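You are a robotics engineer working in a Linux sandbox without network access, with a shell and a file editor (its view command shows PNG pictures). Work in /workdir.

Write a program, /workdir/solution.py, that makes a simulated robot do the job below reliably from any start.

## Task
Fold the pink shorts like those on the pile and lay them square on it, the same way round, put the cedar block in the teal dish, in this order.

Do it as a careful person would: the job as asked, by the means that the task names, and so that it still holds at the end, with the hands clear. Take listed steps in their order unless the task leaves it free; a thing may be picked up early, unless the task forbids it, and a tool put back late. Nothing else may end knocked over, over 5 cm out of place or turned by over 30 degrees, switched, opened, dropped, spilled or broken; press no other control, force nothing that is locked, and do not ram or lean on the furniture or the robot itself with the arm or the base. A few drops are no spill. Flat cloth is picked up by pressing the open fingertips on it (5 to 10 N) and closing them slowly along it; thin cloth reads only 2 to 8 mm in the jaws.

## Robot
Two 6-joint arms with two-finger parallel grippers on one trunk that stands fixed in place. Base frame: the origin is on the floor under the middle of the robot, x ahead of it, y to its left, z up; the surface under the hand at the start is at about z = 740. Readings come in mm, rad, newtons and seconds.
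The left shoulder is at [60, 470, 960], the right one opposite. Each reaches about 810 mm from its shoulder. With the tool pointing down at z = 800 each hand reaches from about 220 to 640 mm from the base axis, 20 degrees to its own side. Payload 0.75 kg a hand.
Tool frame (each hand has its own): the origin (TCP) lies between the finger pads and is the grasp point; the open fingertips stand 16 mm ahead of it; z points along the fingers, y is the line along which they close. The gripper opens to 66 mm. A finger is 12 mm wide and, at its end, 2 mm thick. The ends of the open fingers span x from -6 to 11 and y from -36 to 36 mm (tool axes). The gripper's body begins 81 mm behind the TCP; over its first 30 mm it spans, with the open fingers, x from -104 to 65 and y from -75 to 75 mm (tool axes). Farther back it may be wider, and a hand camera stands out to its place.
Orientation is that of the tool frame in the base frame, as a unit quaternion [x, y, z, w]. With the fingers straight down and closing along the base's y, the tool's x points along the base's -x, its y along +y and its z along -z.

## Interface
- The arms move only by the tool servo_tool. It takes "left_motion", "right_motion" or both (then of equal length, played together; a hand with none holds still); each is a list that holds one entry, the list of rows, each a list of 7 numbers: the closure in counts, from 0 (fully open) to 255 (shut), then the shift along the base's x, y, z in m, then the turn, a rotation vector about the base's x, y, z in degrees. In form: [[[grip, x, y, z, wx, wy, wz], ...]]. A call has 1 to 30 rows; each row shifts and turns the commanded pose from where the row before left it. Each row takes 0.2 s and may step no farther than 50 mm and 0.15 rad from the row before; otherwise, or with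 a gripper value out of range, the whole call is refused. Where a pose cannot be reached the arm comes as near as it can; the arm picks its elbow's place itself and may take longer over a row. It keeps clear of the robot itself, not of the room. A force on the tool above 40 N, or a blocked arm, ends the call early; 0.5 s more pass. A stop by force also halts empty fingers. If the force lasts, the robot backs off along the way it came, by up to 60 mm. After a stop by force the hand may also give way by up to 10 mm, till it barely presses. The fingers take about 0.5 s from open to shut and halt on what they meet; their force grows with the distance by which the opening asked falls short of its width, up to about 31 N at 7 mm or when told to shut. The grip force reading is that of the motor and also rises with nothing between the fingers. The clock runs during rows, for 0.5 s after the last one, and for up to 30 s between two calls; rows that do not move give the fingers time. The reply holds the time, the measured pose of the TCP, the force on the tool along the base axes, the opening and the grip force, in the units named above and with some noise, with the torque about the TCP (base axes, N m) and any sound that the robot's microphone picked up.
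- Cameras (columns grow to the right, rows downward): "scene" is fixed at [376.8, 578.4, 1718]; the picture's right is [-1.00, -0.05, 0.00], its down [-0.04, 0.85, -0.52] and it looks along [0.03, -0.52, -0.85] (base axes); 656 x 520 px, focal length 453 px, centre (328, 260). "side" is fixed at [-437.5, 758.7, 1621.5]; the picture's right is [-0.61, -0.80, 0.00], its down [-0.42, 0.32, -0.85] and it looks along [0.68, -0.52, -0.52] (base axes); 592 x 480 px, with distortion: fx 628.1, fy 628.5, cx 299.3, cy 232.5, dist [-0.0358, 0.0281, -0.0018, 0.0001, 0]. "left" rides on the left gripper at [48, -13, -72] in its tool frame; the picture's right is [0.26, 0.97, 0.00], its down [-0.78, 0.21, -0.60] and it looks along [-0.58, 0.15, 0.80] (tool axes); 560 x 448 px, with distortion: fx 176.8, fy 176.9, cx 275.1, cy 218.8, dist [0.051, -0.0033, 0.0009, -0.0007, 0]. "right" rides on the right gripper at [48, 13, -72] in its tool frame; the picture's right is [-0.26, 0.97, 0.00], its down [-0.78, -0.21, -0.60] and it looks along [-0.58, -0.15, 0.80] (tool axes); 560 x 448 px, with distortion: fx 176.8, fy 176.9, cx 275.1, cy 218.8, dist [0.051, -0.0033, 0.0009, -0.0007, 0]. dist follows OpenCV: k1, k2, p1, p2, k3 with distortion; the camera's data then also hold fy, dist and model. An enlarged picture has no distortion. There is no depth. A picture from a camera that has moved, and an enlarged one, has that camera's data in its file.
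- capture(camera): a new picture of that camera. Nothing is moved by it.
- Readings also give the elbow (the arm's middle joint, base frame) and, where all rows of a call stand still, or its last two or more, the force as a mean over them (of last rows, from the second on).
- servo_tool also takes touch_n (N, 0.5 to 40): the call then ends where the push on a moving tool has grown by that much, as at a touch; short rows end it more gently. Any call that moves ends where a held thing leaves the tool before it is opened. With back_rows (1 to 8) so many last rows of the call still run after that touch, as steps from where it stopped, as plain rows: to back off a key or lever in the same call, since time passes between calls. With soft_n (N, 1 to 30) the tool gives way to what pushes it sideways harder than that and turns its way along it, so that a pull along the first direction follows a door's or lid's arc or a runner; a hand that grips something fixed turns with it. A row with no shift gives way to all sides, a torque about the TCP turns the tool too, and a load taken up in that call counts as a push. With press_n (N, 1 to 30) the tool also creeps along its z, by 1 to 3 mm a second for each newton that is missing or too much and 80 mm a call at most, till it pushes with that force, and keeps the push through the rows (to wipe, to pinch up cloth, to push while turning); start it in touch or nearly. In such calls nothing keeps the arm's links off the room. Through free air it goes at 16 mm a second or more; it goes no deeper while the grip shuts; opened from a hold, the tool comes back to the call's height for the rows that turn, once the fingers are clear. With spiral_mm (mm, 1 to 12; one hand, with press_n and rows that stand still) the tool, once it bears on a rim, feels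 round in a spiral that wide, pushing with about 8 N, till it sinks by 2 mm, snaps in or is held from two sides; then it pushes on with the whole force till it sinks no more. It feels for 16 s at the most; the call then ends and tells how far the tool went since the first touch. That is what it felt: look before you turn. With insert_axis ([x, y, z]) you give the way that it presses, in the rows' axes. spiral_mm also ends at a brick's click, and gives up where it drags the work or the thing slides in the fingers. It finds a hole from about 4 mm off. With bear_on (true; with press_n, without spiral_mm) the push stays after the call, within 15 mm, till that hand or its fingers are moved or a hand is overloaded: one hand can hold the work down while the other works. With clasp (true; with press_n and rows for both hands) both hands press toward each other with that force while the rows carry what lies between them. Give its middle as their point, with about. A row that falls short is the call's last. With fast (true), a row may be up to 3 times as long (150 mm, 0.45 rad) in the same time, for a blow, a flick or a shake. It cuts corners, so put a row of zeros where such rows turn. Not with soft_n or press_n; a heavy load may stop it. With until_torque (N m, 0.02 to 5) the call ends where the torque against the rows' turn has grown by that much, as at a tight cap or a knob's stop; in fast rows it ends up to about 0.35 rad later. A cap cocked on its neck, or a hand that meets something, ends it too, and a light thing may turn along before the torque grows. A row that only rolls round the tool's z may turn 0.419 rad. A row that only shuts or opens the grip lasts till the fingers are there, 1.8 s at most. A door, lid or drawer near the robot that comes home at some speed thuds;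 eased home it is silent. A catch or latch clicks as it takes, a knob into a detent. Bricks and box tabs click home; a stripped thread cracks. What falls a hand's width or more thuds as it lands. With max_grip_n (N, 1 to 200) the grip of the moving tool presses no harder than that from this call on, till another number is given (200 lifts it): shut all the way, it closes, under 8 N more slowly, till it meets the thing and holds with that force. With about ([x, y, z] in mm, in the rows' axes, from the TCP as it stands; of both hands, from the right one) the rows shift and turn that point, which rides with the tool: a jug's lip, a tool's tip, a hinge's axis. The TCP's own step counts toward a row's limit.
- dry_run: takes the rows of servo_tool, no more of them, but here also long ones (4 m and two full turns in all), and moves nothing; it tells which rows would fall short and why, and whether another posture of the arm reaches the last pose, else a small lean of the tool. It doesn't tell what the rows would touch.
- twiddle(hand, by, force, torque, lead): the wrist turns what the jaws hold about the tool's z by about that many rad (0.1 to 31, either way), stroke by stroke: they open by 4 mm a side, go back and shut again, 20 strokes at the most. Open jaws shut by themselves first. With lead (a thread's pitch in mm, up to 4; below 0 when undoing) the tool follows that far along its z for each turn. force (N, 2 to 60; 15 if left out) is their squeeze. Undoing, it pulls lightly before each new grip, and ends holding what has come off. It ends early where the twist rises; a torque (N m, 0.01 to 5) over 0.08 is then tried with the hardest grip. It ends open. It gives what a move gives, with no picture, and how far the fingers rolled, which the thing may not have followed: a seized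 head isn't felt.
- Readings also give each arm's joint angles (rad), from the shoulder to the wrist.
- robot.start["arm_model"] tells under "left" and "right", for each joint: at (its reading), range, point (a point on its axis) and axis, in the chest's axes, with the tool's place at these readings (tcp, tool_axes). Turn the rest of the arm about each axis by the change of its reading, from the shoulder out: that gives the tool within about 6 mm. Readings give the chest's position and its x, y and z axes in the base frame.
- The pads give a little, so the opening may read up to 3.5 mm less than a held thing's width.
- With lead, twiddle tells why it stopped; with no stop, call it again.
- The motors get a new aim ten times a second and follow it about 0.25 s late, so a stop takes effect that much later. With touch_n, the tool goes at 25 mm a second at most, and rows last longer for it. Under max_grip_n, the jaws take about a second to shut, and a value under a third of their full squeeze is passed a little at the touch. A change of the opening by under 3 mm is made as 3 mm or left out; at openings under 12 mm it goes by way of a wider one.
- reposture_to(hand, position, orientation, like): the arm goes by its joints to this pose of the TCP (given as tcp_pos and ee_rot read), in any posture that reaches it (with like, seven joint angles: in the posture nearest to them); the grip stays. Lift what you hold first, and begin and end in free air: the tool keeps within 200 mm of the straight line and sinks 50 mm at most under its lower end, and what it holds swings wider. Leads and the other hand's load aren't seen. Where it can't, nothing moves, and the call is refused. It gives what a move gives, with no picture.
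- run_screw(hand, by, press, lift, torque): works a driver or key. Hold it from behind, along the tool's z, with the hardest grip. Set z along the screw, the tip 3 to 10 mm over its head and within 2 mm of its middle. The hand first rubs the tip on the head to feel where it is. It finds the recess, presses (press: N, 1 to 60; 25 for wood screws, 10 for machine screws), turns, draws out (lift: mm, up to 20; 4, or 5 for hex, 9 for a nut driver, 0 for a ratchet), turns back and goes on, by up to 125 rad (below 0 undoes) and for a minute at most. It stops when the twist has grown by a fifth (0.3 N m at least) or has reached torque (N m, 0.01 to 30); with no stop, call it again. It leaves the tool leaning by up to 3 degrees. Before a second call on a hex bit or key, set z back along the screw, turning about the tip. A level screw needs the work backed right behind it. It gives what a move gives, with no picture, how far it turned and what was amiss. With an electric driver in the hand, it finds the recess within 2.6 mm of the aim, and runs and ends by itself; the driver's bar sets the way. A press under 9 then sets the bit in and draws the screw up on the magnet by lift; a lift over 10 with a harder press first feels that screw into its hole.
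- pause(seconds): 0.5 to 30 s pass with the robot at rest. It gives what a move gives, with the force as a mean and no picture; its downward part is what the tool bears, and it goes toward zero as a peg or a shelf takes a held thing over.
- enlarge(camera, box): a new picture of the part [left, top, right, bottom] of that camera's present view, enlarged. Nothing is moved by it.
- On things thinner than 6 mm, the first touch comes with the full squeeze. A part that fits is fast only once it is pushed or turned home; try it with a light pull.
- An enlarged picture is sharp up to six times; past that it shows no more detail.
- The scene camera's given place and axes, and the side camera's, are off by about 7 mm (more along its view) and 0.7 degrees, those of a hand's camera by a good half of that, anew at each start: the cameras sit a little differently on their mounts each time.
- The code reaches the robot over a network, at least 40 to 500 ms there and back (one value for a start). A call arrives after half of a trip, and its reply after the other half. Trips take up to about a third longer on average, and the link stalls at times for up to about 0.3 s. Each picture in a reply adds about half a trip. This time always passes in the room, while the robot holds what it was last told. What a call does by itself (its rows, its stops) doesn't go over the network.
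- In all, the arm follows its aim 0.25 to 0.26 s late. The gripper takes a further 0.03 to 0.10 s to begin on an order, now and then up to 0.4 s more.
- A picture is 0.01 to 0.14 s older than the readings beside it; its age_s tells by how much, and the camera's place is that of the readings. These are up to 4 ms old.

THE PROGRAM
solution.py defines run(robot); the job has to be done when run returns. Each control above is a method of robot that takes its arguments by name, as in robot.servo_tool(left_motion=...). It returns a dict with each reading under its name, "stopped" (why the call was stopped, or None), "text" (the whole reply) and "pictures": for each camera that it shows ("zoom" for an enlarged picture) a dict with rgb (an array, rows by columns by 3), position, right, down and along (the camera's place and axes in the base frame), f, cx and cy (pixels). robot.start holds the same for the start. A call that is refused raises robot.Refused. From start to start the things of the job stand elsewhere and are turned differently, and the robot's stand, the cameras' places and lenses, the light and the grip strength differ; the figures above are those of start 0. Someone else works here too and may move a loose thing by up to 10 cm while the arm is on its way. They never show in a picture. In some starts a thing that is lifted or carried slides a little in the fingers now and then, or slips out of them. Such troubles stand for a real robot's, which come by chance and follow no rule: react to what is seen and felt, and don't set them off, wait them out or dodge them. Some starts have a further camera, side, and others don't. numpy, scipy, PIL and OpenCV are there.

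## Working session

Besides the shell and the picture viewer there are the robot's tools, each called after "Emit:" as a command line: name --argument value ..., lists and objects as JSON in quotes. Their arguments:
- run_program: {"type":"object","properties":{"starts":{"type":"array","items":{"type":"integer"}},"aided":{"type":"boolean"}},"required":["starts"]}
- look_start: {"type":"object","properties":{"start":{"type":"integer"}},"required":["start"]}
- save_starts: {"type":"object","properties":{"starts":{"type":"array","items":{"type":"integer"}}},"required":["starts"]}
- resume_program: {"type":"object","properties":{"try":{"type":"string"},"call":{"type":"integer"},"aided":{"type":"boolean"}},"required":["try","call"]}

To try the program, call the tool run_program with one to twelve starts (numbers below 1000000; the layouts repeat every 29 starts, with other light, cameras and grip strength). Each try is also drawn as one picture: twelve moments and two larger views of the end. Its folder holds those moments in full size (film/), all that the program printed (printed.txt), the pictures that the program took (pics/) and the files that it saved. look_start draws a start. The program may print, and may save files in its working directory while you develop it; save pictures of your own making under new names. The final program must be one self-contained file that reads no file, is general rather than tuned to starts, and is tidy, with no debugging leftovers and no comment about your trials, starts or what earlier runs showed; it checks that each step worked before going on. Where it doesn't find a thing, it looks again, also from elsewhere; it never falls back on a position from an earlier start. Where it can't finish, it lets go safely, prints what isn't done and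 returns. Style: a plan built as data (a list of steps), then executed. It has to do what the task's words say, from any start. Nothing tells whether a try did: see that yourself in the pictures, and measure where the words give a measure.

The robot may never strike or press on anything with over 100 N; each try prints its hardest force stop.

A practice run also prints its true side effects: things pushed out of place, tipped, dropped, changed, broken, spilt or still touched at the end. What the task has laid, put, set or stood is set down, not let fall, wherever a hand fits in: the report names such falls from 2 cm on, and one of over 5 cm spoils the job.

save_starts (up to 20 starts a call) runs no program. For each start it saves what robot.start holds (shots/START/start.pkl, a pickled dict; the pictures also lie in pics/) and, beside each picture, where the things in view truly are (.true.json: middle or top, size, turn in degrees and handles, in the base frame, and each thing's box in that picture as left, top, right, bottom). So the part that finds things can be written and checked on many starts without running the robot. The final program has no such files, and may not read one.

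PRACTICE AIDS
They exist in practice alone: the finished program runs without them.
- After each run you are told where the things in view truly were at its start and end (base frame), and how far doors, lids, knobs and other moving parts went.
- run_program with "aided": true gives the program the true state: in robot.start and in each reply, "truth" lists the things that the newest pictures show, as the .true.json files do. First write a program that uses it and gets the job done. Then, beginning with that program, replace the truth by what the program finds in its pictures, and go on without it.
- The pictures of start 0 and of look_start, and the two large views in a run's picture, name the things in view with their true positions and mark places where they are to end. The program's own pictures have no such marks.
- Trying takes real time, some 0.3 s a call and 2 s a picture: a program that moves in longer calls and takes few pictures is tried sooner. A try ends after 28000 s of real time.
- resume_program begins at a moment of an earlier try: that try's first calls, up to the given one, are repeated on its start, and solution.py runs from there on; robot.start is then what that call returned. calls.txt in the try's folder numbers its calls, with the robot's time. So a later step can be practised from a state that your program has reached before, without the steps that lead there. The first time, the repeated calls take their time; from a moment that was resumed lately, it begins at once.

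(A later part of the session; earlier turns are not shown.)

```bash
cd /workdir; cat dev/p2.py
```

```text
@dataclass
class Shape:
    """An outline in a thing's own frame: its corners (u, v, height) run clockwise, its sides reach down to foot.

    Each bend is a function that gives the shift of the points for one unit of a further parameter.
    """
    colour: str
    corners: np.ndarray
    foot: float
    yaws: range
    bends: tuple = ()
    usual: tuple = ()

    def __post_init__(self):
        self.corners = np.array(self.corners, float)
        self.top = TABLE + self.corners[:, 2].max()
        points, normals = [], []
        for a, b in zip(self.corners, np.roll(self.corners, -1, axis=0)):
            count = max(1, int(np.linalg.norm(b - a) / 5))
            points += [a + (b - a) * (i + 0.5) / count for i in range(count)]
            normals += [np.cross(UP, b - a) / np.hypot(*(b - a)[:2])] * count
        self.points, self.normals = np.array(points), np.array(normals)

    def place(self, pose, points):
        """Own points (u, v, height) in the base frame; pose is x, y, yaw and the amounts of the bends."""
        points = np.array(points, float)
        u, v = own = points.T[:2]
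        for amount, bend in zip(pose[3:], self.bends):
            du, dv = bend(*own)
            u, v = u + amount * du, v + amount * dv
        return Frame(*pose[:3]).at(u, v) + np.multiply.outer(points.T[2], UP)

    def edges(self, pose, eye):
        """The points and normals of the silhouette as seen from eye."""
        points, normals = self.place(pose, self.points), turn(pose[2]).apply(self.normals)
        facing = np.clip(((eye - points) * normals).sum(1) / 20, 0, 1)
        points[:, 2] += facing * (TABLE + self.foot - points[:, 2])
        return points, normals


def evidence(pictures, points, colour):
    """For each point: 1 where all cameras that see it show this colour, -1 where none does, 0 where it is hidden."""
    labels = np.array([picture.labels_at(picture.pixels(points)) for picture in pictures])
    views = (labels != LABEL["robot"]).sum(0)
    return ((2 * (labels == LABEL[colour]).sum(0) - views) / np.maximum(views, 1)).astype(np.float32)


def pink_extent(pictures, frame, us, vs, z):
    """The last of the vs up to which the strip over us is pink."""
    points = frame.at(*np.meshgrid(us, vs), z)
    return vs[np.cumsum(evidence(pictures, points, "pink").mean(1)).argmax()]


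def find_slit(picture, frame):
    """How far to the left of the frame's origin a thin line runs through the cloth along u, or None."""
    us, vs = np.arange(-40.0, 41.0, 2.0), np.arange(-42.0, 43.0)
    best = (0.02, None)
    for slant in np.arange(-0.12, 0.13, 0.03):
        u, v = np.meshgrid(us, vs)
        pixels = picture.pixels(frame.at(u, v + slant * u, TABLE + 4)).astype(np.float32)
        tones = cv2.remap(picture.tones, pixels[..., 0], pixels[..., 1], cv2.INTER_LINEAR)
        left, middle, right = tones[16:], tones[8:-8], tones[:-16]
        apart = np.linalg.norm(middle - (left + right) / 2, axis=-1) - np.linalg.norm(left - right, axis=-1) / 2
        score = np.median(apart, axis=1)
        if score.max() > best[0]:
            best = (score.max(), vs[8 + score.argmax()])
    note("slit", best[0] * 100, best[1] if best[1] is not None else 999)
    return best[1]


def rough_pose(shape, pictures, near=None):
    """The best match of the filled outline with the table seen from above, and its share of a full match."""
    size = np.linalg.norm(shape.corners[:, :2], axis=1).max()
    cell = 5.0 if size > 100 else 2.5
    x, y = np.mgrid[50:900:cell, -850:700:cell]
    seen = evidence(pictures, np.stack([x, y, np.full_like(x, shape.top)], -1), shape.colour)
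    allowed = np.hypot(x - near[0], y - near[1]) < near[2] if near else x > 0
    half = int(size / cell) + 6
    bent = list(shape.usual) or [0.0] * len(shape.bends)
    best = (-2.0, None)
    for yaw in shape.yaws:
        corners = shape.place([0, 0, yaw, *bent], shape.corners)[:, 1::-1] / cell + half
        inside = cv2.fillPoly(np.zeros((2 * half + 1,) * 2, np.float32), [corners.round().astype(np.int32)], 1)
        kernel = 2 * inside - cv2.dilate(inside, np.ones((9, 9)))
        match = cv2.filter2D(seen, -1, kernel / np.abs(kernel).sum(), borderType=cv2.BORDER_CONSTANT)
        index = np.unravel_index(np.where(allowed, match, -1).argmax(), match.shape)
        if match[index] > best[0]:
            best = (match[index], [x[index], y[index], yaw, *bent])
    return np.array(best[1]), best[0]


def edge_hits(picture, shape, pose, window):
    """For each point of the outline, the nearest pixel on its normal, within window mm, where the colour ends."""
    points, normals = shape.edges(pose, picture.place)
    origin = picture.pixels(points)
    along = picture.pixels(points + np.cross(normals, UP)) - origin
    out = along[:, ::-1] * [1, -1]
    out /= np.linalg.norm(out, axis=1, keepdims=True) + 1e-9
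    outward = ((picture.pixels(points + normals) - origin) * out).sum(1)
    out *= np.sign(outward)[:, None]
    steps = np.arange(-70, 70, 0.5)
    labels = picture.labels_at(origin[:, None] + steps[:, None] * out[:, None])
    own, hidden = labels == LABEL[shape.colour], labels == LABEL["robot"]
    ends = own[:, :-12] & own[:, 4:-8] & ~own[:, 5:-7] & ~own[:, 12:] & ~hidden[:, 12:]
    offsets = steps[4:-8] + 0.25
    away = np.where(ends, np.abs(offsets), np.inf)
    found = away.min(1) < np.maximum(window * np.abs(outward), 2.0)
    return found, (origin + offsets[away.argmin(1)][:, None] * out)[found], out[found], np.abs(outward)[found]


def fit_outline(shape, pose, pictures, doubts, windows):
    """Fit the pose and each camera's error to the edges. Returns the pose and the share of the outline that was met."""
    size, expected = len(pose), [picture.error.copy() for picture in pictures]
    spread = np.concatenate([np.repeat(doubt, 3) for doubt in doubts])
    state = np.concatenate([pose, np.zeros(len(spread))])
    loose = np.array([200.0, 200.0, 45.0] + [20.0] * len(shape.bends))
    for window in windows:
        hits = [edge_hits(picture, shape, state[:size], window) for picture in pictures]

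        def misses(guess):
            parts = [(guess[:size] - pose) / loose, guess[size:] / spread]
            for i, (picture, (found, pixels, out, scale)) in enumerate(zip(pictures, hits)):
                points = shape.edges(guess[:size], picture.place)[0][found]
                error = expected[i] + guess[size + 6 * i:size + 6 * i + 6]
                miss = ((picture.pixels(points, error) - pixels) * out).sum(1) / np.hypot(1.0, scale * window / 5)
                parts.append(0.4 * np.sign(miss) * np.sqrt(np.log1p(miss * miss)))
            return np.concatenate(parts)

        state = least_squares(misses, state, x_scale=np.concatenate([np.ones(size), spread]), max_nfev=12).x
        for i, picture in enumerate(pictures):
            picture.error = expected[i] + state[size + 6 * i:size + 6 * i + 6]
    return state[:size], np.any([hit[0] for hit in hits], axis=0).mean()


def raised(corners, height):
    return np.column_stack([corners, np.broadcast_to(height, len(corners))])


def rectangle(length, width, height):
    return raised(np.array([(-1, -1), (-1, 1), (1, 1), (1, -1)]) * [length / 2, width / 2], height)


# The shorts' frame has its origin in the middle of the waistband; the legs lie toward -u.
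LENGTH = 480.0
LEFT_HALF = np.array([(0, 36), (0, 317), (172, 301), (192, 286), (220, 285), (262, 277), (325, 258), (398, 224),
                      (441, 199), (480, 197)], float) - [LENGTH, 0]
RIGHT_HALF = LEFT_HALF[::-1] * [1, -1]
CROTCH = np.array([(160, -20), (176, -16), (187, -9), (192, 0), (187, 9), (176, 16), (160, 20)], float) - [LENGTH, 0]
FLAT = raised(np.vstack([LEFT_HALF, RIGHT_HALF, CROTCH]), 5)

SHORTS = Shape("pink", FLAT, 3, range(-30, 31, 3))
JOINED = Shape("pink", raised(np.vstack([LEFT_HALF, RIGHT_HALF]), 5), 3, range(-30, 31, 3), usual=(42, 0, 0, 0), bends=(
    lambda u, v: (-np.abs(v) / LENGTH, np.sign(v) * u / LENGTH),       # the halves swing in about the waistband
    lambda u, v: (0 * u, np.sign(v) * np.minimum(u / 192 + 1.5, 0)),   # the legs shear inward
    lambda u, v: (0 * u, (u / LENGTH) ** 2),                           # the whole is bowed sideways
    lambda u, v: (v / 317, 0 * u)))                                    # one half lies ahead of the other
HALVED = Shape("pink", raised(np.vstack([RIGHT_HALF[:-1], [(-LENGTH, -30), (0, 0)]]), 11), 3, range(-30, 31, 3), bends=(
    lambda u, v: (0 * u, (v > -35) * (1 + u / LENGTH)),                # the fold's edge at the waistband
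    lambda u, v: (0 * u, (v > -35) * -u / LENGTH)))                    # and at the hem
PILE_SIZE, PILE_TOP = np.array([278.0, 317.0]), TABLE + 32
PILE = Shape("blue", [(-135, -120, 28), (-135, 152, 32), (134, 152, 32), (134, -36, 32), (95, -39, 30), (63, -58, 26),
                      (63, -135, 20), (50, -138, 20), (50, -151, 18), (-67, -137, 20)], 17, range(-30, 31, 3))
PACKET = Shape("pink", [(-139, -125, 48), (-139, 148, 52), (136, 148, 50), (136, -50, 44), (95, -52, 44), (50, -78, 42),
                        (45, -152, 40), (-60, -142, 42)], 33, range(-30, 31, 3))
BLOCK = Shape("cedar", rectangle(55, 36, 22), 0, range(-90, 90, 6))
DISH = Shape("teal", rectangle(108, 108, 22), 12, range(-45, 45, 6))


# ---------------------------------------------------------------- arms

LEFT, RIGHT = HANDS = ("left", "right")
SHOULDER = {LEFT: np.array([60.0, 470.0, 960.0]), RIGHT: np.array([60.0, -470.0, 960.0])}
UPPER_ARM, FOREARM, WRIST_TO_TIP, TCP_TO_TIP, OPEN = 305.8, 300.0, 215.7, 16.0, 66.0


def attitude(yaw=0.0, lean=0.0):
    """Fingers down and closing across the heading yaw, their tips leaning toward it."""
    return turn(yaw) * turn(-lean, [0.0, 1.0, 0.0]) * Rot.from_quat([0, 1, 0, 0])


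def room(hand, tip, tools):
    """How far, in mm or their like, the arm stays from its limits for each tool attitude (as matrices)."""
    def dot(a, b):
        return (a * b).sum(-1)

    along = tools[..., 2]
    wrist = tip - WRIST_TO_TIP * along - SHOULDER[hand]
    span, swing = np.linalg.norm(wrist, axis=-1), np.arctan2(wrist[..., 1], wrist[..., 0])
    spread = np.clip((UPPER_ARM ** 2 + span ** 2 - FOREARM ** 2) / (2 * UPPER_ARM * span), -1, 1)
    drop = np.arccos(wrist[..., 2] / span) - np.arccos(spread)
    elbow = UPPER_ARM * np.stack([np.sin(drop) * np.cos(swing), np.sin(drop) * np.sin(swing), np.cos(drop)], -1)
    forearm = (wrist - elbow) / np.linalg.norm(wrist - elbow, axis=-1, keepdims=True)
    side = np.stack([-np.sin(swing), np.cos(swing), 0 * swing], -1)
    bend = np.arccos(np.clip(dot(forearm, along), -1, 1))
    twist = np.arctan2(dot(along, side), dot(along, np.cross(side, forearm)))
    hinge = np.cross(forearm, along)
    roll = np.arctan2(dot(np.cross(hinge, tools[..., 1]), along), dot(hinge, tools[..., 1]))
    return np.min([585 - span, (1.4 - drop) * 300, (2.1 - bend) * 200, (bend - 0.15) * 200,
                   (1.9 - np.abs(twist)) * 100, (2.9 - np.abs(roll)) * 100], axis=0)


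def within_reach(hand, tip, tool, cheap, dear, ratio=3.0, limits=(60, 45)):
    """The attitude tool, turned as little as it takes to reach tip: rather about the axis cheap than about dear."""
    a, b = np.mgrid[-limits[0]:limits[0] + 1:2.0, -limits[1]:limits[1] + 1:1.5].reshape(2, -1)
    tools = Rot.from_rotvec(np.outer(b, dear), degrees=True) * Rot.from_rotvec(np.outer(a, cheap), degrees=True) * tool
    return tools[np.argmin(np.hypot(a, ratio * b) + 10 * np.maximum(0, 8 - room(hand, tip, tools.as_matrix())))]


def reachable(hand, tip, tool):
    return tip, within_reach(hand, tip, tool, np.array([1.0, 0, 0]), np.array([0, 1.0, 0]), ratio=1.0)


class Arms:
    """Moves the fingertips. A waypoint maps hands to (tip, attitude) or (tip, attitude, opening)."""

    def __init__(self, robot):
        self.robot, self.reading = robot, robot.start
        self.skew = {hand: Rot.identity() for hand in HANDS}    # true attitude = read attitude * skew
        self.offset = {hand: np.zeros(3) for hand in HANDS}     # true tip = read tip + offset
        self.opening = {hand: OPEN for hand in HANDS}
        self.sent = {hand: self.read(hand) for hand in HANDS}

    def read(self, hand):
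        tool = Rot.from_quat(self.reading[hand + "_ee_rot"])
        return self.reading[hand + "_tcp_pos"] + tool.apply(TCP_TO_TIP * UP), tool

    def tip(self, hand):
        return self.read(hand)[0] + self.offset[hand]

    def aim(self, hand):
        return self.sent[hand][0] + self.offset[hand], self.sent[hand][1] * self.skew[hand]

    def width(self, hand):
        return self.reading[hand + "_grip_width"]

    def shifted(self, hands, shift):
        return {hand: (self.aim(hand)[0] + shift, self.aim(hand)[1]) for hand in hands}

    def lifted(self, hands, shift):
        return {hand: reachable(hand, *point) for hand, point in self.shifted(hands, shift).items()}

    def holding(self, hands, least=1.0):
        return all(self.width(hand) > least for hand in hands)

    def states(self, way, step):
        """The commanded tip, attitude and opening of each hand, row by row."""
        now = {hand: (*self.sent[hand], self.opening[hand]) for hand in HANDS if any(hand in point for point in way)}
        for point in way:
            goal = dict(now)
            for hand, (tip, tool, *opening) in point.items():
                goal[hand] = (tip - self.offset[hand], tool * self.skew[hand].inv(), (*opening, now[hand][2])[0])
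            turns = {hand: (goal[hand][1] * now[hand][1].inv()).as_rotvec() for hand in now}
            count = int(np.ceil(max(1, *(np.linalg.norm(goal[hand][0] - now[hand][0]) / step for hand in now),
                                    *(np.linalg.norm(turns[hand]) / 0.14 for hand in now))))
            for share in np.arange(1, count + 1) / count:
                yield {hand: (tip + share * (goal[hand][0] - tip), Rot.from_rotvec(share * turns[hand]) * tool,
                              opening + share * (goal[hand][2] - opening)) for hand, (tip, tool, opening) in now.items()}
            now = goal

    def rows(self, states):
        """The arguments of servo_tool that lead through these states."""
        rows = {hand: [] for hand in states[0]}
        for state in states:
            for hand, (tip, tool, opening) in state.items():
                last_tip, last_tool = self.sent[hand]
                shift = tip - last_tip - tool.apply(TCP_TO_TIP * UP) + last_tool.apply(TCP_TO_TIP * UP)
                rows[hand].append([float(np.clip(255 * (1 - opening / OPEN), 0, 255)), *(shift / 1000).tolist(),
                                   *(tool * last_tool.inv()).as_rotvec(degrees=True).tolist()])
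                self.sent[hand] = (tip, tool)
        return {hand + "_motion": [rows[hand]] for hand in rows}

    def move(self, *way, step=46.0, **options):
        """Go through the waypoints. Returns whether the hands got to the last one."""
        states = list(self.states(way, step))
        while states:
            self.reading = self.robot.servo_tool(**self.rows(states[:30]), **options)
            short = re.findall(r"(left|right) hand out of reach.*?row (\d+).*?short by ([\d.]+)", self.reading["text"])
            done = int(short[0][1]) if short else min(30, len(states))
            for hand, (tip, tool, opening) in states[done - 1].items():
                self.sent[hand], self.opening[hand] = (tip, tool), opening
            stuck = states[0] if self.reading["stopped"] else [hand for hand, _, gap in short if float(gap) > 12]
            if stuck:
                self.sent.update({hand: self.read(hand) for hand in stuck})
                return False
            states = states[done:]
        return True

    def untwist(self):
        """Bring both arms back into the posture in which they started."""
        start = self.robot.start
        for hand in HANDS:
            self.reading = self.robot.reposture_to(hand=hand, position=start[hand + "_tcp_pos"], orientation=start[hand + "_ee_rot"],
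                                                   like=start[hand + "_joint angles"])
            self.sent[hand] = self.read(hand)

    def grip(self, hands, opening, **options):
        return self.move({hand: (*self.aim(hand), opening) for hand in hands}, **options)

    def settle(self, point):
        """Take out most of what the soft joints trail sideways behind this waypoint; returns it so corrected."""
        return {hand: (tip + 0.8 * (tip - self.tip(hand)) * [1, 1, 0], *rest) for hand, (tip, *rest) in point.items()}

    def press(self, spots, depth=10.0):
        """Come down on the spots (waypoints for the fingertips) till the soft joints have given way by depth."""
        def above(point, height):
            return {hand: (tip + (height + heel(tool)) * UP, tool, *rest) for hand, (tip, tool, *rest) in point.items()}

        def heel(tool):
            return max(tool.apply([-11.0, 0.0, 0.0])[2], tool.apply([6.0, 0.0, 0.0])[2])

        if not self.move(above(spots, 50), above(spots, 12)):
            return False
        spots = self.settle(spots)
        self.move(above(spots, 3), above(spots, -depth / 2), above(spots, -depth))
        for _ in range(3):
            lacks = {hand: depth + self.aim(hand)[0][2] - self.tip(hand)[2] for hand in spots}
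            if max(lacks.values()) < 1.5:
                break
            self.move({hand: self.shifted([hand], -min(lack + 1, 7) * UP)[hand] for hand, lack in lacks.items() if lack > 0})
        return all(self.tip(hand)[2] < spots[hand][0][2] + 22 for hand in spots)

    def pinch(self, spots, depth, first=OPEN):
        """Gather flat cloth between the fingers; a part stroke to the opening first deepens the catch."""
        if not self.press(spots, depth):
            return False
        note("snap", "pressed")
        if first < OPEN:
            down, up = self.shifted(spots, 0), self.shifted(spots, 40 * UP)
            self.grip(spots, first)
            self.move(up, step=25)
            self.move({hand: (*up[hand], OPEN) for hand in spots})
            self.move(down, step=15)
        self.grip(spots, 0.0, max_grip_n=T["squeeze"])
        note("snap", "shut")
        return True


class Eyes:
    """Finds things. The first survey learns each camera's error; each later one tells where the fingertips truly are."""

    def __init__(self, robot, arms):
        self.robot, self.arms = robot, arms
        self.fixed = [camera for camera in ("scene", "side") if camera in robot.start["pictures"]]
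        self.errors, self.pictures = {}, []

    def look(self, hands):
        return [Picture(camera, self.robot.capture(camera=camera)["pictures"][camera], self.errors.get(camera, np.zeros(6)))
                for camera in (*hands, *self.fixed)]

    def calibrate(self, shape):
        pictures = self.look(HANDS)
        doubts = [(3.0, 5.0) if picture.camera in HANDS else (0.5, 5.0) for picture in pictures]
        pose, share = fit_outline(shape, rough_pose(shape, pictures)[0], pictures, doubts, (45, 30, 18, 10, 7))
        if share < 0.7:
            return None
        for picture in pictures:
            self.errors[picture.camera] = picture.error
        self.correct_hands(pictures)
        return pose

    def correct_hands(self, pictures):
        for picture in pictures:
            if picture.camera in HANDS:
                tip, tool = self.arms.read(picture.camera)
                self.arms.offset[picture.camera] = (picture.true_place(tip) - tip) * [1, 1, 0]
                self.arms.skew[picture.camera] = Rot.from_rotvec(tool.inv().apply(picture.axes @ picture.error[:3]), degrees=True)

    def find(self, shape, pictures, near=None, least=0.5):
        """The pose of the shape in these pictures, or None."""
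        pose, match = rough_pose(shape, pictures, near)
        doubts = [(0.8, 4.0) if picture.camera in HANDS else (0.1, 1.0) for picture in pictures]
        windows = (40, 25, 14, 8) if shape.colour == "pink" else (20, 12, 7)
        pose, share = fit_outline(shape, pose, pictures, doubts, windows)
        note("find", shape, pose, match, share, pictures)
        return pose if match > 0.2 and share >= least else None

    def sight(self, shape, hands, near=None, least=0.5):
        """Find the shape, and learn from it where these hands truly are in their present posture."""
        self.pictures = self.look(hands)
        pose = self.find(shape, self.pictures, near, least)
        if pose is not None:
            self.correct_hands(self.pictures)
        return pose


def note(*args):
    pass
```

```bash
cd /workdir; cat -n dev/p3.py | sed -n 1,290p
```

```text
     1	# ---------------------------------------------------------------- the job
     2	
     3	class Failed(Exception):
     4	    """A step that cannot be made good."""
     5	
     6	
     7	CLOTH = TABLE + 2
     8	NEAR_PINCH, FAR_PINCH = 62 - LENGTH, -48.0      # where the middle line is taken, in the shorts' frame
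     9	HOME = {LEFT: (np.array([340.0, 420.0, 1020.0]), attitude(), OPEN), RIGHT: (np.array([340.0, -420.0, 1020.0]), attitude(), OPEN)}
    10	SURVEY = {LEFT: (np.array([330.0, 210.0, 1060.0]), attitude(), OPEN), RIGHT: (np.array([330.0, -210.0, 1060.0]), attitude(), OPEN)}
    11	LONGEST_PUSH, RELAY = 190.0, (410.0, 0.0)
    12	T = dict(squeeze=28, tilt=2.5, first1=66, left=2, shift=15, keep=0.0, rho=150, depth=10, depth1=12, inward=110, bias=-3, taut=2, outer=240, phi=3.5,
    13	         taut2=-3, spread=55, open1=22, iron1=45, first=36, far=300, iron2=15, open2=26, pitch=45, last=4, low=22, lean=12, level=6, unlean=22, reserve=26, drag=3, raise_left=10)
    14	
    15	
    16	def inward(tip, yaw):
    17	    """The upright attitude, leaning away from the robot's trunk as far as it takes to clear it."""
    18	    return attitude(yaw, -np.clip((300 - tip[0]) / 3.5, 0, 18))
    19	
    20	
    21	class Job:
    22	    def __init__(self, robot):
    23	        self.arms = Arms(robot)
    24	        self.eyes = Eyes(robot, self.arms)
    25	        self.shorts = self.work_place = self.line = self.spots = self.span = self.drawn_in = None
    26	        self.pile = self.pile_home = self.under = self.dish = None
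    27	
    28	    def survey(self):
    29	        self.arms.move(SURVEY)
    30	        self.shorts = self.eyes.calibrate(SHORTS)
    31	        if self.shorts is None:
    32	            return False
    33	        self.dish = self.look_for(DISH, LEFT, here=True)
    34	        self.work_place = Frame(0.75 * Frame(*self.shorts[:3]).at(NEAR_PINCH, 0)[0] + 49, 44, 6)
    35	        return True
    36	
    37	    def look_elsewhere(self):
    38	        for hand in HANDS:
    39	            SURVEY[hand][0][:] += [25, 0, -20]
    40	        return True
    41	
    42	    # ---- folding the shorts in half
    43	
    44	    def slide(self, frames, u, aparts):
    45	        """Bear on both halves of the flat shorts, u along them, and lead the hands from frame to frame."""
    46	        arms = self.arms
    47	        way = [{hand: (frame.at(u, v, CLOTH), inward(frame.at(u, abs(v)), frame.yaw))
    48	                for hand, v in ((LEFT, left), (RIGHT, -right))} for frame, (left, right) in zip(frames, aparts)]
    49	        arms.move({hand: (tip + 110 * UP, tool, OPEN) for hand, (tip, tool) in way[0].items()})
    50	        slid = arms.press(way[0], depth=9)
    51	        if slid:
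    52	            extra = {hand: arms.aim(hand)[0] - way[0][hand][0] for hand in HANDS}
    53	            slid = arms.move({hand: (tip + extra[hand], tool) for hand, (tip, tool) in way[1].items()}, step=14)
    54	        arms.move(arms.shifted(HANDS, [10, 0, 50]))
    55	        return slid
    56	
    57	    def see_flat(self):
    58	        self.arms.move(SURVEY)
    59	        self.shorts = self.eyes.sight(SHORTS, HANDS)
    60	        if self.shorts is None:
    61	            raise Failed("the flat shorts are not to be seen")
    62	        shorts = Frame(*self.shorts[:3])
    63	        return Frame(*shorts.at(NEAR_PINCH, 0)[:2], shorts.yaw)
    64	
    65	    def centre_shorts(self):
    66	        """Slide the shorts to where both hands reach their middle line."""
    67	        shorts, goal = Frame(*self.shorts[:3]), self.work_place
    68	        self.slide([Frame(*shorts.at(NEAR_PINCH, 0)[:2], shorts.yaw), goal], 180, [(180, 180), (184, 184)])
    69	        now = self.see_flat()
    70	        return abs(now.x - goal.x) < 35 and abs(now.y - goal.y) < 32 and abs(now.yaw - goal.yaw) < 8
    71	
    72	    def join_legs(self):
    73	        """Slide the legs inward till their inner edges meet."""
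    74	        shorts = Frame(*self.shorts[:3])
    75	        near = Frame(*shorts.at(NEAR_PINCH, 0)[:2], shorts.yaw)
    76	        gaps = np.array([side * pink_extent(self.eyes.pictures, near, np.arange(-10, 11, 5), side * np.arange(130, -20, -1.5), TABLE + 4)
    77	                         for side in (1, -1)])
    78	        note("n:", f"gaps {gaps};")
    79	        return self.slide([near, near], 26, [gaps + 128, (T["inward"],) * 2])
    80	
    81	    @staticmethod
    82	    def middle_spots(near, far):
    83	        """The hands on the middle line. The right one is canted, so that the left leg cannot slip under its finger."""
    84	        line = Frame(near[0], near[1], heading(far - near))
    85	        near_tool = turn(T["tilt"], line.u) * inward(near, line.yaw)
    86	        far_tool = within_reach(LEFT, far - 12 * UP, attitude(line.yaw), line.v, UP, ratio=1.7, limits=(46, 18))
    87	        return {RIGHT: (near, within_reach(RIGHT, near, near_tool, line.v, line.u, limits=(8, 3))), LEFT: (far, far_tool)}
    88	
    89	    @staticmethod
    90	    def leg_edges(pictures, line):
    91	        return np.array([side * pink_extent(pictures, line, np.arange(-15, 80, 5), side * np.arange(120, 370, 2), TABLE + 6)
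    92	                         for side in (1, -1)])
    93	
    94	    def take_middle(self):
    95	        """Pinch the middle line at both ends, and raise the near end to see that both legs come with it."""
    96	        arms, shorts = self.arms, Frame(*self.shorts[:3])
    97	        spots = self.middle_spots(shorts.at(NEAR_PINCH, 0, CLOTH), shorts.at(FAR_PINCH, 0, CLOTH))
    98	        arms.move({LEFT: (spots[LEFT][0] + [-70, 60, 150], spots[LEFT][1]),
    99	                   RIGHT: (spots[RIGHT][0] + [15, -25, 130], spots[RIGHT][1])})
   100	        pose = self.eyes.sight(JOINED, HANDS)
   101	        if pose is None:
   102	            raise Failed("the shorts are not to be seen with their legs together")
   103	        seam = JOINED.place(pose, [(u, 0, 2) for u in np.arange(FAR_PINCH, -150, -3)])
   104	        far = seam[np.argmax(np.linalg.norm((seam - SHOULDER[LEFT])[:, :2], axis=1) < 702)]
   105	        near = JOINED.place(pose, (NEAR_PINCH, 0, 2))
   106	        line = Frame(near[0], near[1], heading(far - near))
   107	        near = line.at(max(0, 228 - near[0]), find_slit(self.eyes.pictures[1], line) or 0.0, CLOTH)
   108	        self.line = line = Frame(near[0], near[1], line.yaw)
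   109	        edges = self.leg_edges(self.eyes.pictures, line)
   110	        self.spots = self.middle_spots(near + (T["bias"] + T.pop("spoil", 0)) * line.v, far - 3 * line.v)
   111	        note("n:", f"tilt {T['tilt']} first {T['first1']}")
   112	        if not arms.pinch(self.spots, T["depth1"], T["first1"]):
   113	            raise Failed("the middle line of the shorts is out of reach")
   114	        self.span = np.linalg.norm(arms.tip(LEFT) - arms.tip(RIGHT)) + T["taut"]
   115	        arms.move(self.carry(at_height(near + [15, 0, 0], 850), at_height(far, 772)), step=25)
   116	        self.drawn_in = edges - self.leg_edges(self.eyes.look(HANDS), line)
   117	        note("n:", f"retreat {self.drawn_in};")
   118	        note("snap", "test")
   119	        return self.drawn_in.min() >= max(15, 0.4 * self.drawn_in.max()) and arms.holding(HANDS)
   120	
   121	    def spread_legs(self):
   122	        """Lay down what was pinched, toward the leg that stayed behind, and slide the legs apart again."""
   123	        arms, line = self.arms, self.line
   124	        side = 1 if self.drawn_in[0] < self.drawn_in[1] else -1
   125	        near, far = (self.spots[hand] for hand in (RIGHT, LEFT))
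   126	
   127	        def beside(aside, height):
   128	            tip = near[0] + aside * side * line.v + height * UP
   129	            return {RIGHT: (tip, within_reach(RIGHT, tip, near[1], line.u, line.v))}
   130	
   131	        arms.move({LEFT: (far[0] - 8 * UP, far[1])}, step=25)
   132	        arms.grip([LEFT], OPEN)
   133	        arms.move(arms.lifted([LEFT], 100 * UP), {LEFT: HOME[LEFT]})
   134	        arms.move(beside(20, 10), step=25)
   135	        arms.grip([RIGHT], 24.0)
   136	        arms.move(beside(65, 14), beside(65, 120), step=20)
   137	        self.slide([line, self.work_place], 26, [(115, 115), 115 + np.clip(self.drawn_in, 0, 60) + T["spread"]])
   138	        note("snap", "spread")
   139	        self.see_flat()
   140	        return True
   141	
   142	    def carry(self, near, far, left_roll=0.0, right_roll=0.0, left_pitch=0.0):
   143	        """The waypoint that holds the middle line taut from near toward far."""
   144	        near, far = np.array(near, float), np.array(far, float)
   145	        far = near + self.span * (far - near) / np.linalg.norm(far - near)
   146	        now = Frame(0, 0, heading(far - near))
   147	        turns = {LEFT: turn(-left_roll, now.u) * turn(left_pitch, now.v), RIGHT: turn(-right_roll, now.u)}
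   148	        return {hand: (tip, within_reach(hand, tip, turns[hand] * turn(now.yaw - self.line.yaw) * self.spots[hand][1], now.u, now.v))
   149	                for hand, tip in ((LEFT, far), (RIGHT, near))}
   150	
   151	    def halve(self):
   152	        """Lift till the halves hang together, lay them down sideways and stroke the pinched ridge flat."""
   153	        arms, carry = self.arms, self.carry
   154	        near, far = (self.spots[hand][0] for hand in (RIGHT, LEFT))
   155	        start = np.array([(255, -200, 1003), (565, -85, 940)], float)
   156	        left = min(205, self.dish[1] - 125)
   157	        end = np.array([(255, min(178, left - 20), TABLE + 14), (620, left, TABLE + 14)], float)
   158	        arms.move(carry(at_height(near + [20, 0, 0], 920), at_height(far, 880)),
   159	                  carry(at_height(near + [25, 0, 0], 1045), at_height(far, 975), 22),
   160	                  carry(*(start + [0, 0, 35]), 45, 20), step=35)
   161	        note("snap", "hang")
   162	        if not arms.holding(HANDS):
   163	            raise Failed("the shorts slipped from the fingers")
   164	        U = T["unlean"]
   165	        arms.move(*(carry(*(start + share * (end - start)), *turns) for share, *turns in
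   166	                    ((0, 45, 20, 0), (0.3, 38, 20, 0.5 * U), (0.6, 28, 15, 0.9 * U), (0.85, 22, 0, U), (1, 20, 0, U))), step=44)
   167	        arms.grip(HANDS, T["open1"])
   168	        arms.move(carry(*(end + [[0, T["iron1"], 2], [0, 0.7 * T["iron1"], 6]]), 20, 0, U), step=20)
   169	        arms.move(arms.lifted(HANDS, [0, -15, 110]))
   170	        return True
   171	
   172	    def see_halved(self):
   173	        if not self.arms.move({LEFT: (np.array([370.0, 230.0, 1060.0]), attitude(), OPEN),
   174	                               RIGHT: (np.array([350.0, -400.0, 1080.0]), attitude(), OPEN)}) or T.pop("untwist", 0):
   175	            return False
   176	        self.shorts = self.eyes.sight(HALVED, [LEFT])
   177	        return self.shorts is not None
   178	
   179	    # ---- sliding the pile
   180	
   181	    def see_pile(self, near):
   182	        """Look down on the pile; once the shorts lie on it, they show where it is."""
   183	        for aside in ([-10, 0], [50, 60], [20, -80]):
   184	            self.arms.move({RIGHT: (np.array([*np.add([near.x, near.y], aside), 1080.0]), attitude(), OPEN)})
   185	            pose = self.eyes.sight(PILE if self.under is None else PACKET, [RIGHT], least=0.3)
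   186	            if pose is not None:
   187	                self.pile = Frame(*pose[:3])
   188	                if self.under is not None:
   189	                    self.pile = Frame(*self.pile.at(self.under.x, self.under.y)[:2], self.pile.yaw + self.under.yaw)
   190	                return
   191	        raise Failed("the pile is not to be seen")
   192	
   193	    def push(self, end, contact, outward):
   194	        """Push the pile to the frame end with the shut fingers, low on the place contact of the side that faces outward."""
   195	        arms, pile = self.arms, self.pile
   196	        normal = turn(outward).apply([1.0, 0.0, 0.0])[:2]
   197	
   198	        def point(share, clear, height):
   199	            frame = Frame(*(np.array([pile.x, pile.y, pile.yaw]) * (1 - share) + np.array([end.x, end.y, end.yaw]) * share))
   200	            tip = frame.at(*(contact + clear * normal), height)
   201	            tool = attitude(frame.yaw + abs(outward), T["lean"] if outward < 0 else -T["lean"])
   202	            tool = turn(np.clip((300 - tip[0]) / 3.5, 0, 18), frame.v) * tool
   203	            return {RIGHT: (tip, within_reach(RIGHT, tip, tool, frame.v, frame.u), 0.0)}
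   204	
   205	        level = TABLE + T["level"]
   206	        height = level + (6 if outward > 0 else -3)
   207	        going = arms.move(point(0, 34, height + 150), point(0, 34, height + 15), point(0, 32, height), point(0, 14, height), step=40)
   208	        for share in (1 / 3, 2 / 3, 1):
   209	            height = np.clip(height + 0.6 * (level - arms.tip(RIGHT)[2]), level - 10, level + 15)
   210	            going = going and arms.move(point(share, -5, height), step=20)
   211	        away = turn(end.yaw + outward).apply([1.0, 0.0, 0.0])
   212	        arms.move(arms.lifted([RIGHT], 25 * away + 10 * UP), arms.lifted([RIGHT], 40 * away + 150 * UP))
   213	        self.see_pile(end)
   214	
   215	    def push_aside(self, goal):
   216	        """One push toward goal, on the place of the pile's side that also turns it as needed."""
   217	        pile = self.pile
   218	        way = np.array([goal.x - pile.x, goal.y - pile.y, goal.yaw - pile.yaw])
   219	        way /= np.ceil(abs(way[1]) / LONGEST_PUSH)
   220	        middle = Frame(0, 0, pile.yaw + way[2] / 2)
   221	        ahead, across = middle.local(way)
   222	        ahead, side = np.clip(ahead, *np.array([-0.45, 0.45]) * abs(across)), -np.sign(across)
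   223	        end = Frame(*Frame(pile.x, pile.y, middle.yaw).at(ahead, across)[:2], pile.yaw + way[2])
   224	        u = (T["rho"] ** 2 * np.radians(way[2]) + side * 155 * ahead) / across
   225	        u = np.clip(u, max(-85, 250 - pile.at(0, side * 155)[0]), 90 if side > 0 else 40)
   226	        v = 162.0 if side > 0 else -10 + np.interp(u, PILE.corners[[0, -1, -2], 0], PILE.corners[[0, -1, -2], 1])
   227	        note("n:", f"shove {np.round([pile.x, pile.y, pile.yaw], 1)} way {way.round(1)} u {u:.0f};")
   228	        self.push(end, np.array([u, v]), 90 * side)
   229	
   230	    def move_pile(self, goal, tolerance):
   231	        for _ in range(6):
   232	            pile = self.pile
   233	            if abs(goal.y - pile.y) > tolerance:
   234	                self.push_aside(goal)
   235	            elif pile.x - goal.x > tolerance:
   236	                note("n:", f"back {pile.x - goal.x:.0f};")
   237	                self.push(Frame(*pile.at(goal.x - pile.x, 0)[:2], pile.yaw), np.array([142.0, 12.0]), 0)
   238	            else:
   239	                return True
   240	        return False
   241	
   242	    def fetch_pile(self):
   243	        """Slide the pile to where both hands reach over it."""
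   244	        self.see_pile(Frame(360, -460, 0))
   245	        home = self.pile_home = self.pile
   246	        x = min(420, home.x + 0.25 * abs(home.y + 200))
   247	        goal = Frame(x, 0, np.interp(x, [360, 420], [4, 11]))
   248	        clear = goal.local(HALVED.place(self.shorts, HALVED.points))[:, 1].min() - 14 - PILE_SIZE[1] / 2
   249	        goal.y = np.clip(clear / goal.v[1], -250, -200)
   250	        note("goal", [goal.x, goal.y, goal.yaw])
   251	        return self.move_pile(goal, 24)
   252	
   253	    def return_pile(self):
   254	        """Slide the pile back, leaving a gap between it and the robot's trunk."""
   255	        home = self.pile_home
   256	        self.move_pile(Frame(max(home.x, min(335, home.x + 16)), home.y - 6, home.yaw), 17)
   257	        return np.hypot(self.pile.x - home.x, self.pile.y - home.y) < 45 and abs(self.pile.yaw - home.yaw) < 25
   258	
   259	    # ---- folding the shorts across, onto the pile
   260	
   261	    @staticmethod
   262	    def across(frame, tips, pitch=0.0):
   263	        """The waypoint with both hands on a line across the frame, closing along its u."""
   264	        tilt = turn(-pitch, frame.v)
   265	        return {hand: (tip, within_reach(hand, tip, tilt * tool, frame.v, tilt.apply(frame.u), ratio=1.5)) for hand, tool, tip in
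   266	                zip(HANDS, (attitude(frame.yaw - 90, 36), attitude(frame.yaw + 90)), tips)}
   267	
   268	    def measure_pile(self):
   269	        """See the pile with the hands in the posture in which they will lay the shorts on it."""
   270	        pile = self.pile
   271	        self.arms.move(self.across(pile, [pile.at(0, 190, 930), pile.at(0, -60, 930)]))
   272	        pose = self.eyes.sight(PILE, HANDS, near=(pile.x, pile.y, 130))
   273	        if pose is not None:
   274	            self.pile, self.over_pile = Frame(*pose), dict(self.arms.offset)
   275	        return pose is not None
   276	
   277	    def take_across(self):
   278	        """Pinch both layers of the halved shorts on the line where they are to fold."""
   279	        arms, shorts, cross = self.arms, Frame(*self.shorts[:3]), T["shift"] - PILE_SIZE[0]
   280	        arms.move(self.across(shorts, [shorts.at(cross, 30, 900), shorts.at(cross, -230, 900)]))
   281	        self.shorts = self.eyes.sight(HALVED, HANDS)
   282	        if self.shorts is None:
   283	            raise Failed("the halved shorts are not to be seen")
   284	        shorts = Frame(*self.shorts[:3])
   285	        self.fold_edge = shorts.local(HALVED.place(self.shorts, [(0, 0, 0), (cross, -17, 0)]))[:, 1]
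   286	        self.line = line = Frame(*shorts.at(cross + 140 * np.radians(T["phi"]), 0)[:2], shorts.yaw - T["phi"])
   287	        self.inset = getattr(self, "inset", 27) + 15
   288	        spots = self.across(line, line.at(np.zeros(2), np.array([self.fold_edge[1] - self.inset, -T["outer"]]), CLOTH))
   289	        spots[RIGHT] = (spots[RIGHT][0], within_reach(RIGHT, spots[RIGHT][0], attitude(line.yaw + 90), line.u, line.v, ratio=9))
   290	        if arms.pinch(spots, T["depth"], T["first"]) and arms.holding(HANDS, 4.5):
```

```bash
cd /workdir; cat -n dev/p3.py | sed -n 290,530p
```

```text
   290	        if arms.pinch(spots, T["depth"], T["first"]) and arms.holding(HANDS, 4.5):
   291	            return True
   292	        arms.grip(HANDS, OPEN)
   293	        arms.move(arms.lifted(HANDS, 80 * UP))
   294	        return False
   295	
   296	    def packet_offset(self, frame):
   297	        """The shift along u and v and the turn by which the far half of the folded shorts lies off this frame."""
   298	        scene = self.eyes.look(())[:1]
   299	        strip, steps = np.arange(-15, 16, 5), np.arange(0.0, 220.0)
   300	        across = Frame(frame.x, frame.y, frame.yaw - 90)
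   301	        left_height = 4 if frame.local(scene[0].place)[1] > 0 else 24
   302	        rows = [(0, 0.5, -60, 0), (0, 0, 40, 0)]      # the near edge is taken to be about where the hands are
   303	        for u, v, height in ((0, 152, left_height), (40, 152, left_height), (85, 152, left_height), (-20, -149, 6), (25, -153, 6)):
   304	            rows.append((0, 1, u, pink_extent(scene, frame, u + strip, np.sign(v) * steps, PILE_TOP + height) - v))
   305	        for u, v, height in ((136, 115, 18), (136, 55, 18), (136, 0, 18), (71, -95, 6)):
   306	            rows.append((1, 0, -v, pink_extent(scene, across, strip - v, steps, PILE_TOP + height) - u))
   307	        rows = np.array(rows, float)
   308	        u, v, angle = least_squares(lambda guess: rows[:, :3] @ guess - rows[:, 3], np.zeros(3), loss="soft_l1", f_scale=8).x
   309	        note("n:", f"off {rows[2:, 3].astype(int)} {u:.0f} {v:.0f} {np.degrees(angle):.1f};")
   310	        return np.clip([u, v, np.degrees(angle)], [-25, -20, -6], [25, 20, 6])
   311	
   312	    def lay_on_pile(self):
   313	        """Lift till both ends hang, draw them over the pile from its far edge, and stroke the pinched ridge flat."""
   314	        arms, line, pile = self.arms, self.line, self.pile
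   315	        ridge = 29 + (OPEN - T["first"]) / 2
   316	        taken = np.array([line.local(arms.tip(hand))[1] for hand in HANDS]) + np.array([0.5, -0.5]) * T["taut2"]
   317	        left_edge = (PILE_SIZE[1] - self.fold_edge.max()) / 2 + T['left']
   318	        steer = np.zeros(3)
   319	
   320	        def over(ahead, height, pitch, left_higher=0.0):
   321	            frame = Frame(*pile.at(*steer[:2])[:2], pile.yaw + steer[2])
   322	            tips = frame.at(np.full(2, ahead - PILE_SIZE[0] / 2), left_edge + taken, PILE_TOP + height)
   323	            return self.across(frame, tips + np.outer([left_higher, 0], UP), pitch)
   324	
   325	        arms.move(self.across(line, line.at(np.zeros(2), taken, 800)), step=25)
   326	        note("snap", "test2")
   327	        arms.move(self.across(line, line.at(np.zeros(2), taken, 1090 - ridge), 25), step=35)
   328	        arms.offset.update(self.over_pile)
   329	        far, pitch, hang, last = T["far"], T["pitch"], PILE_SIZE[0] - T["shift"] + 6 - ridge, ridge + T["last"]
   330	        arms.move(over(far - 25, hang + 55, pitch), over(far, hang + 20, pitch), step=35)
   331	        note("snap", "hang2")
   332	        if not arms.holding(HANDS):
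   333	            raise Failed("the shorts slipped from the fingers")
   334	        reserve = T["reserve"]
   335	        arms.move(over(far - 5, hang - 20, pitch), over(0.5 * (far + last + reserve), 0.5 * hang, pitch * 0.8),
   336	                  over(last + reserve + 20, T["low"] + 12, 15), over(last + reserve, T["low"], 10), step=30)
   337	        for now, then in ((reserve, reserve / 2), (reserve / 2, 0)):
   338	            offset = self.packet_offset(Frame(*pile.at(now + T["drag"], 0)[:2], pile.yaw))
   339	            offset[0] = max(offset[0], then - now)
   340	            steer[:] = np.clip(steer - offset, [-16, -25, -8], [3, 25, 8])
   341	            arms.move(over(last + then, T["low"], 10), step=12)
   342	        self.packet_offset(Frame(*pile.at(T["drag"], 0)[:2], pile.yaw))
   343	        note("snap", "laid2")
   344	        arms.grip(HANDS, T["open2"])
   345	        arms.move(over(last - 10, T["low"], 7, T["raise_left"]), over(last - ridge - T["iron2"], T["low"] + 2, -10, T["raise_left"]), step=20)
   346	        arms.move({**arms.lifted([LEFT], [0, 55, 75]), **arms.lifted([RIGHT], 100 * UP)})
   347	        return True
   348	
   349	    def see_packet(self):
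   350	        pile = self.pile
   351	        self.arms.move({LEFT: (np.array([300.0, 420.0, 1000.0]), attitude(), OPEN),
   352	                        RIGHT: (np.array([pile.x - 60, pile.y + 10, 1100.0]), attitude(8, -8), OPEN)})
   353	        note("snap", "end")
   354	        self.packet_offset(pile)
   355	        pose = self.eyes.sight(PACKET, [RIGHT], near=(pile.x, pile.y, 80), least=0.2)
   356	        if pose is not None:
   357	            self.under = Frame(*Frame(*pose[:3]).local([pile.x, pile.y]), pile.yaw - pose[2])
   358	        return pose is not None
   359	
   360	    # ---- the block
   361	
   362	    def look_for(self, shape, hand, near=None, here=False):
   363	        """Find a small thing with this hand's camera, from above where it was last seen or else from the hand's side."""
   364	        side = np.sign(SHOULDER[hand][1])
   365	        views = [(470, 400 * side, 1020), (430, 150 * side, 1050), (480, 560 * side, 980)]
   366	        first = [self.arms.aim(hand)[0]] if here else [] if near is None else [(min(near[0] - 60, 520), near[1], 960)]
   367	        for view in first + views:
   368	            self.arms.move({hand: reachable(hand, np.array(view, float), attitude())})
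   369	            pose = self.eyes.find(shape, self.eyes.look([hand]))
   370	            if pose is not None:
   371	                return pose
   372	        raise Failed(f"the {shape.colour} thing is not to be seen")
   373	
   374	    @staticmethod
   375	    def block_grasp(hand, block, least_lean=0.0):
   376	        """The yaw and lean with which this hand can close across the block's width, or None."""
   377	        yaws, leans = np.meshgrid(np.add.outer([0, 180], [0, -8, 8, -15, 15]).ravel(), np.arange(least_lean, max(least_lean, 30) + 1, 3.0))
   378	        options = sorted((lean + 1.5 * abs((yaw + 90) % 180 - 90), (block[2] + yaw + 180) % 360 - 180, lean)
   379	                         for yaw, lean in zip(yaws.ravel(), leans.ravel()))
   380	        return next(((yaw, lean) for _, yaw, lean in options if abs(yaw - heading(block[:2] - SHOULDER[hand][:2])) < 110 and
   381	                     all(room(hand, at_height(block, z), attitude(yaw, lean).as_matrix()) > 6 for z in (TABLE, TABLE + 70))), None)
   382	
   383	    @staticmethod
   384	    def pointing(hand, spot):
   385	        """The yaw and least lean with which this hand reaches out to a spot on the table."""
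   386	        yaw = heading(spot[:2] - SHOULDER[hand][:2])
   387	        return yaw, next((lean for lean in range(0, 46, 3) if room(hand, at_height(spot, TABLE + 30), attitude(yaw, lean).as_matrix()) > 8), 45)
   388	
   389	    def hover(self, hand, shape, pose, tool):
   390	        """Bring the hand over a small thing and look again; returns where it is now, or None if it has been moved."""
   391	        tip = at_height(pose, TABLE + 110) + 60 * tool.apply(-UP) * [1, 1, 0]
   392	        self.arms.move({hand: (tip, tool)})
   393	        pictures = self.eyes.look([hand])
   394	        seen = self.eyes.find(shape, pictures, near=(*pose[:2], 160))
   395	        if seen is None or np.linalg.norm(seen[:2] - pose[:2]) > 25:
   396	            return None
   397	        self.eyes.correct_hands(pictures)
   398	        return seen
   399	
   400	    def draw_block(self, hand, block):
   401	        """Bear on the block and slide it toward the hand's shoulder."""
   402	        arms = self.arms
   403	        yaw, lean = self.pointing(hand, block)
   404	        arms.grip([hand], OPEN)
   405	        block = self.hover(hand, BLOCK, block, attitude(yaw, lean))
   406	        if block is not None:
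   407	            arms.press({hand: (at_height(block, BLOCK.top), attitude(yaw, lean), 8.0)}, depth=7)
   408	            way = np.linalg.norm(block[:2] - SHOULDER[hand][:2]) - 560
   409	            arms.move(arms.shifted([hand], turn(yaw).apply([-np.clip(way, 25, 110), 0, 0])), step=15)
   410	            arms.move(arms.shifted([hand], 90 * UP))
   411	
   412	    def take_block(self, hand, block, least_lean):
   413	        """Grip the block; returns the lean of the hand if it holds it, else None."""
   414	        arms = self.arms
   415	        grasp = self.block_grasp(hand, block, least_lean)
   416	        if grasp is None:
   417	            return self.draw_block(hand, block)
   418	        arms.grip([hand], OPEN)
   419	        block = self.hover(hand, BLOCK, block, attitude(*grasp))
   420	        grasp = None if block is None else self.block_grasp(hand, block, least_lean)
   421	        if grasp is None:
   422	            return None
   423	        tool = attitude(*grasp)
   424	        spot = at_height(block, TABLE + 8) + 6 * tool.apply(UP) * [1, 1, 0]
   425	        above = {hand: (spot + 32 * UP, tool)}
   426	        arms.move({hand: (spot + 80 * UP, tool)}, above)
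   427	        lower = arms.settle(above)[hand][0] - (32 + 0.5 * (arms.tip(hand)[2] - above[hand][0][2])) * UP
   428	        if arms.move({hand: (lower, tool)}, step=12) and arms.tip(hand)[2] < TABLE + 17:
   429	            if arms.grip([hand], 0.0, max_grip_n=25) and 28 < arms.width(hand) < 42:
   430	                self.held_at = arms.tip(hand)[2] - TABLE
   431	                return grasp[1]
   432	        arms.grip([hand], OPEN)
   433	        arms.move(arms.shifted([hand], 90 * UP))
   434	        return None
   435	
   436	    def set_block(self, hand, spot, tool):
   437	        arms = self.arms
   438	        above = {hand: (spot + (self.held_at + 35) * UP + 6 * tool.apply(UP) * [1, 1, 0], tool)}
   439	        if arms.move(above) and arms.width(hand) > 28:
   440	            arms.move({hand: (arms.settle(above)[hand][0] - 37 * UP, tool)}, step=12)
   441	        if not arms.grip([hand], 54):
   442	            arms.grip([hand], 54)
   443	        arms.move(arms.shifted([hand], 60 * UP - 40 * tool.apply(UP)))
   444	
   445	    def deliver_block(self):
   446	        """The right hand brings the block to the middle of the table, the left one takes it on to the dish."""
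   447	        arms, block = self.arms, None
   448	        for _ in range(10):
   449	            hand = RIGHT if block is None or block[1] < -130 else LEFT
   450	            arms.move({other: HOME[other] for other in HANDS if other != hand})
   451	            block = self.look_for(BLOCK, hand, block)
   452	            if np.abs(Frame(*self.dish).local(block)).max() < 38:
   453	                return True
   454	            if hand != (RIGHT if block[1] < -130 else LEFT):
   455	                continue
   456	            lean = self.take_block(hand, block, 15.0 if hand == RIGHT else self.pointing(LEFT, self.dish)[1])
   457	            if lean is None:
   458	                continue
   459	            carried = arms.move(arms.shifted([hand], 50 * UP))
   460	            if hand == RIGHT:
   461	                corner = self.pile.at(PILE_SIZE[0] / 2 + 55, PILE_SIZE[1] / 2 + 55, TABLE + 55)
   462	                if carried and block[1] < corner[1]:
   463	                    tool = within_reach(hand, corner, attitude(self.pointing(hand, corner)[0], lean), turn(25).apply([0, 1, 0]), UP)
   464	                    carried = arms.move({hand: (corner, tool)})
   465	                spot, tool = at_height(RELAY, TABLE), attitude(-10, lean)
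   466	            else:
   467	                tool = attitude(self.pointing(hand, self.dish)[0], lean)
   468	                dish = self.hover(hand, DISH, self.dish, tool) if carried else self.dish
   469	                self.dish = self.look_for(DISH, hand, self.dish) if dish is None else dish
   470	                yaw, least = self.pointing(hand, self.dish)
   471	                spot, tool = at_height(self.dish, TABLE + 4), attitude(yaw, max(lean, least))
   472	            if carried and arms.width(hand) > 28:
   473	                self.set_block(hand, spot, tool)
   474	                block = spot
   475	            else:
   476	                arms.move(arms.shifted([hand], 60 * UP))
   477	                block = arms.tip(hand)
   478	        return False
   479	
   480	    # ---- ending
   481	
   482	    def clear_hands(self):
   483	        """Lower what is still held, let go of it, and take the hands away."""
   484	        arms = self.arms
   485	        full = [hand for hand in HANDS if arms.opening[hand] == 0 and arms.holding([hand])]
   486	        if full:
   487	            arms.move({hand: reachable(hand, at_height(arms.aim(hand)[0], TABLE + 12), arms.aim(hand)[1]) for hand in full}, touch_n=25)
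   488	            arms.grip(full, OPEN)
   489	        arms.move({hand: arms.lifted([hand], max(0, 900 - arms.tip(hand)[2]) * UP)[hand] for hand in HANDS})
   490	        return arms.move(HOME)
   491	
   492	
   493	def run(robot):
   494	    job = Job(robot)
   495	    note("job", job)
   496	    plan = [    # what is to be done, the step that does it and checks it, and what is done before it is tried again
   497	        ("find the shorts and the dish", job.survey, [job.look_elsewhere]),
   498	        ("slide the shorts within reach of both hands", job.centre_shorts, []),
   499	        ("bring the legs together", job.join_legs, [job.see_flat]),
   500	        ("take the shorts by their middle line", job.take_middle, [job.spread_legs, job.join_legs]),
   501	        ("fold the shorts in half", job.halve, []),
   502	        ("find the halved shorts", job.see_halved, [job.arms.untwist]),
   503	        ("slide the pile within reach of both hands", job.fetch_pile, []),
   504	        ("measure the pile", job.measure_pile, []),
   505	        ("take the shorts by their cross line", job.take_across, []),
   506	        ("fold the shorts onto the pile", job.lay_on_pile, []),
   507	        ("check the folded shorts", job.see_packet, []),
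   508	        ("slide the pile back to its place", job.return_pile, []),
   509	        ("put the block in the dish", job.deliver_block, []),
   510	    ][:T.get("steps", 99)]
   511	    try:
   512	        while plan:
   513	            _, step, remedies = plan[0]
   514	            note("step", step.__name__)
   515	            for tries_left in (2, 1, 0):
   516	                if step():
   517	                    break
   518	                if not tries_left:
   519	                    raise Failed("three tries did not do it")
   520	                for remedy in remedies:
   521	                    remedy()
   522	            plan.pop(0)
   523	        note("snap", "final")
   524	    except (Failed, robot.Refused) as trouble:
   525	        print(f"Stopped: {trouble}. Not done: " + "; ".join(name for name, _, _ in plan))
   526	        note("snap", "failed")
   527	    job.clear_hands()
```

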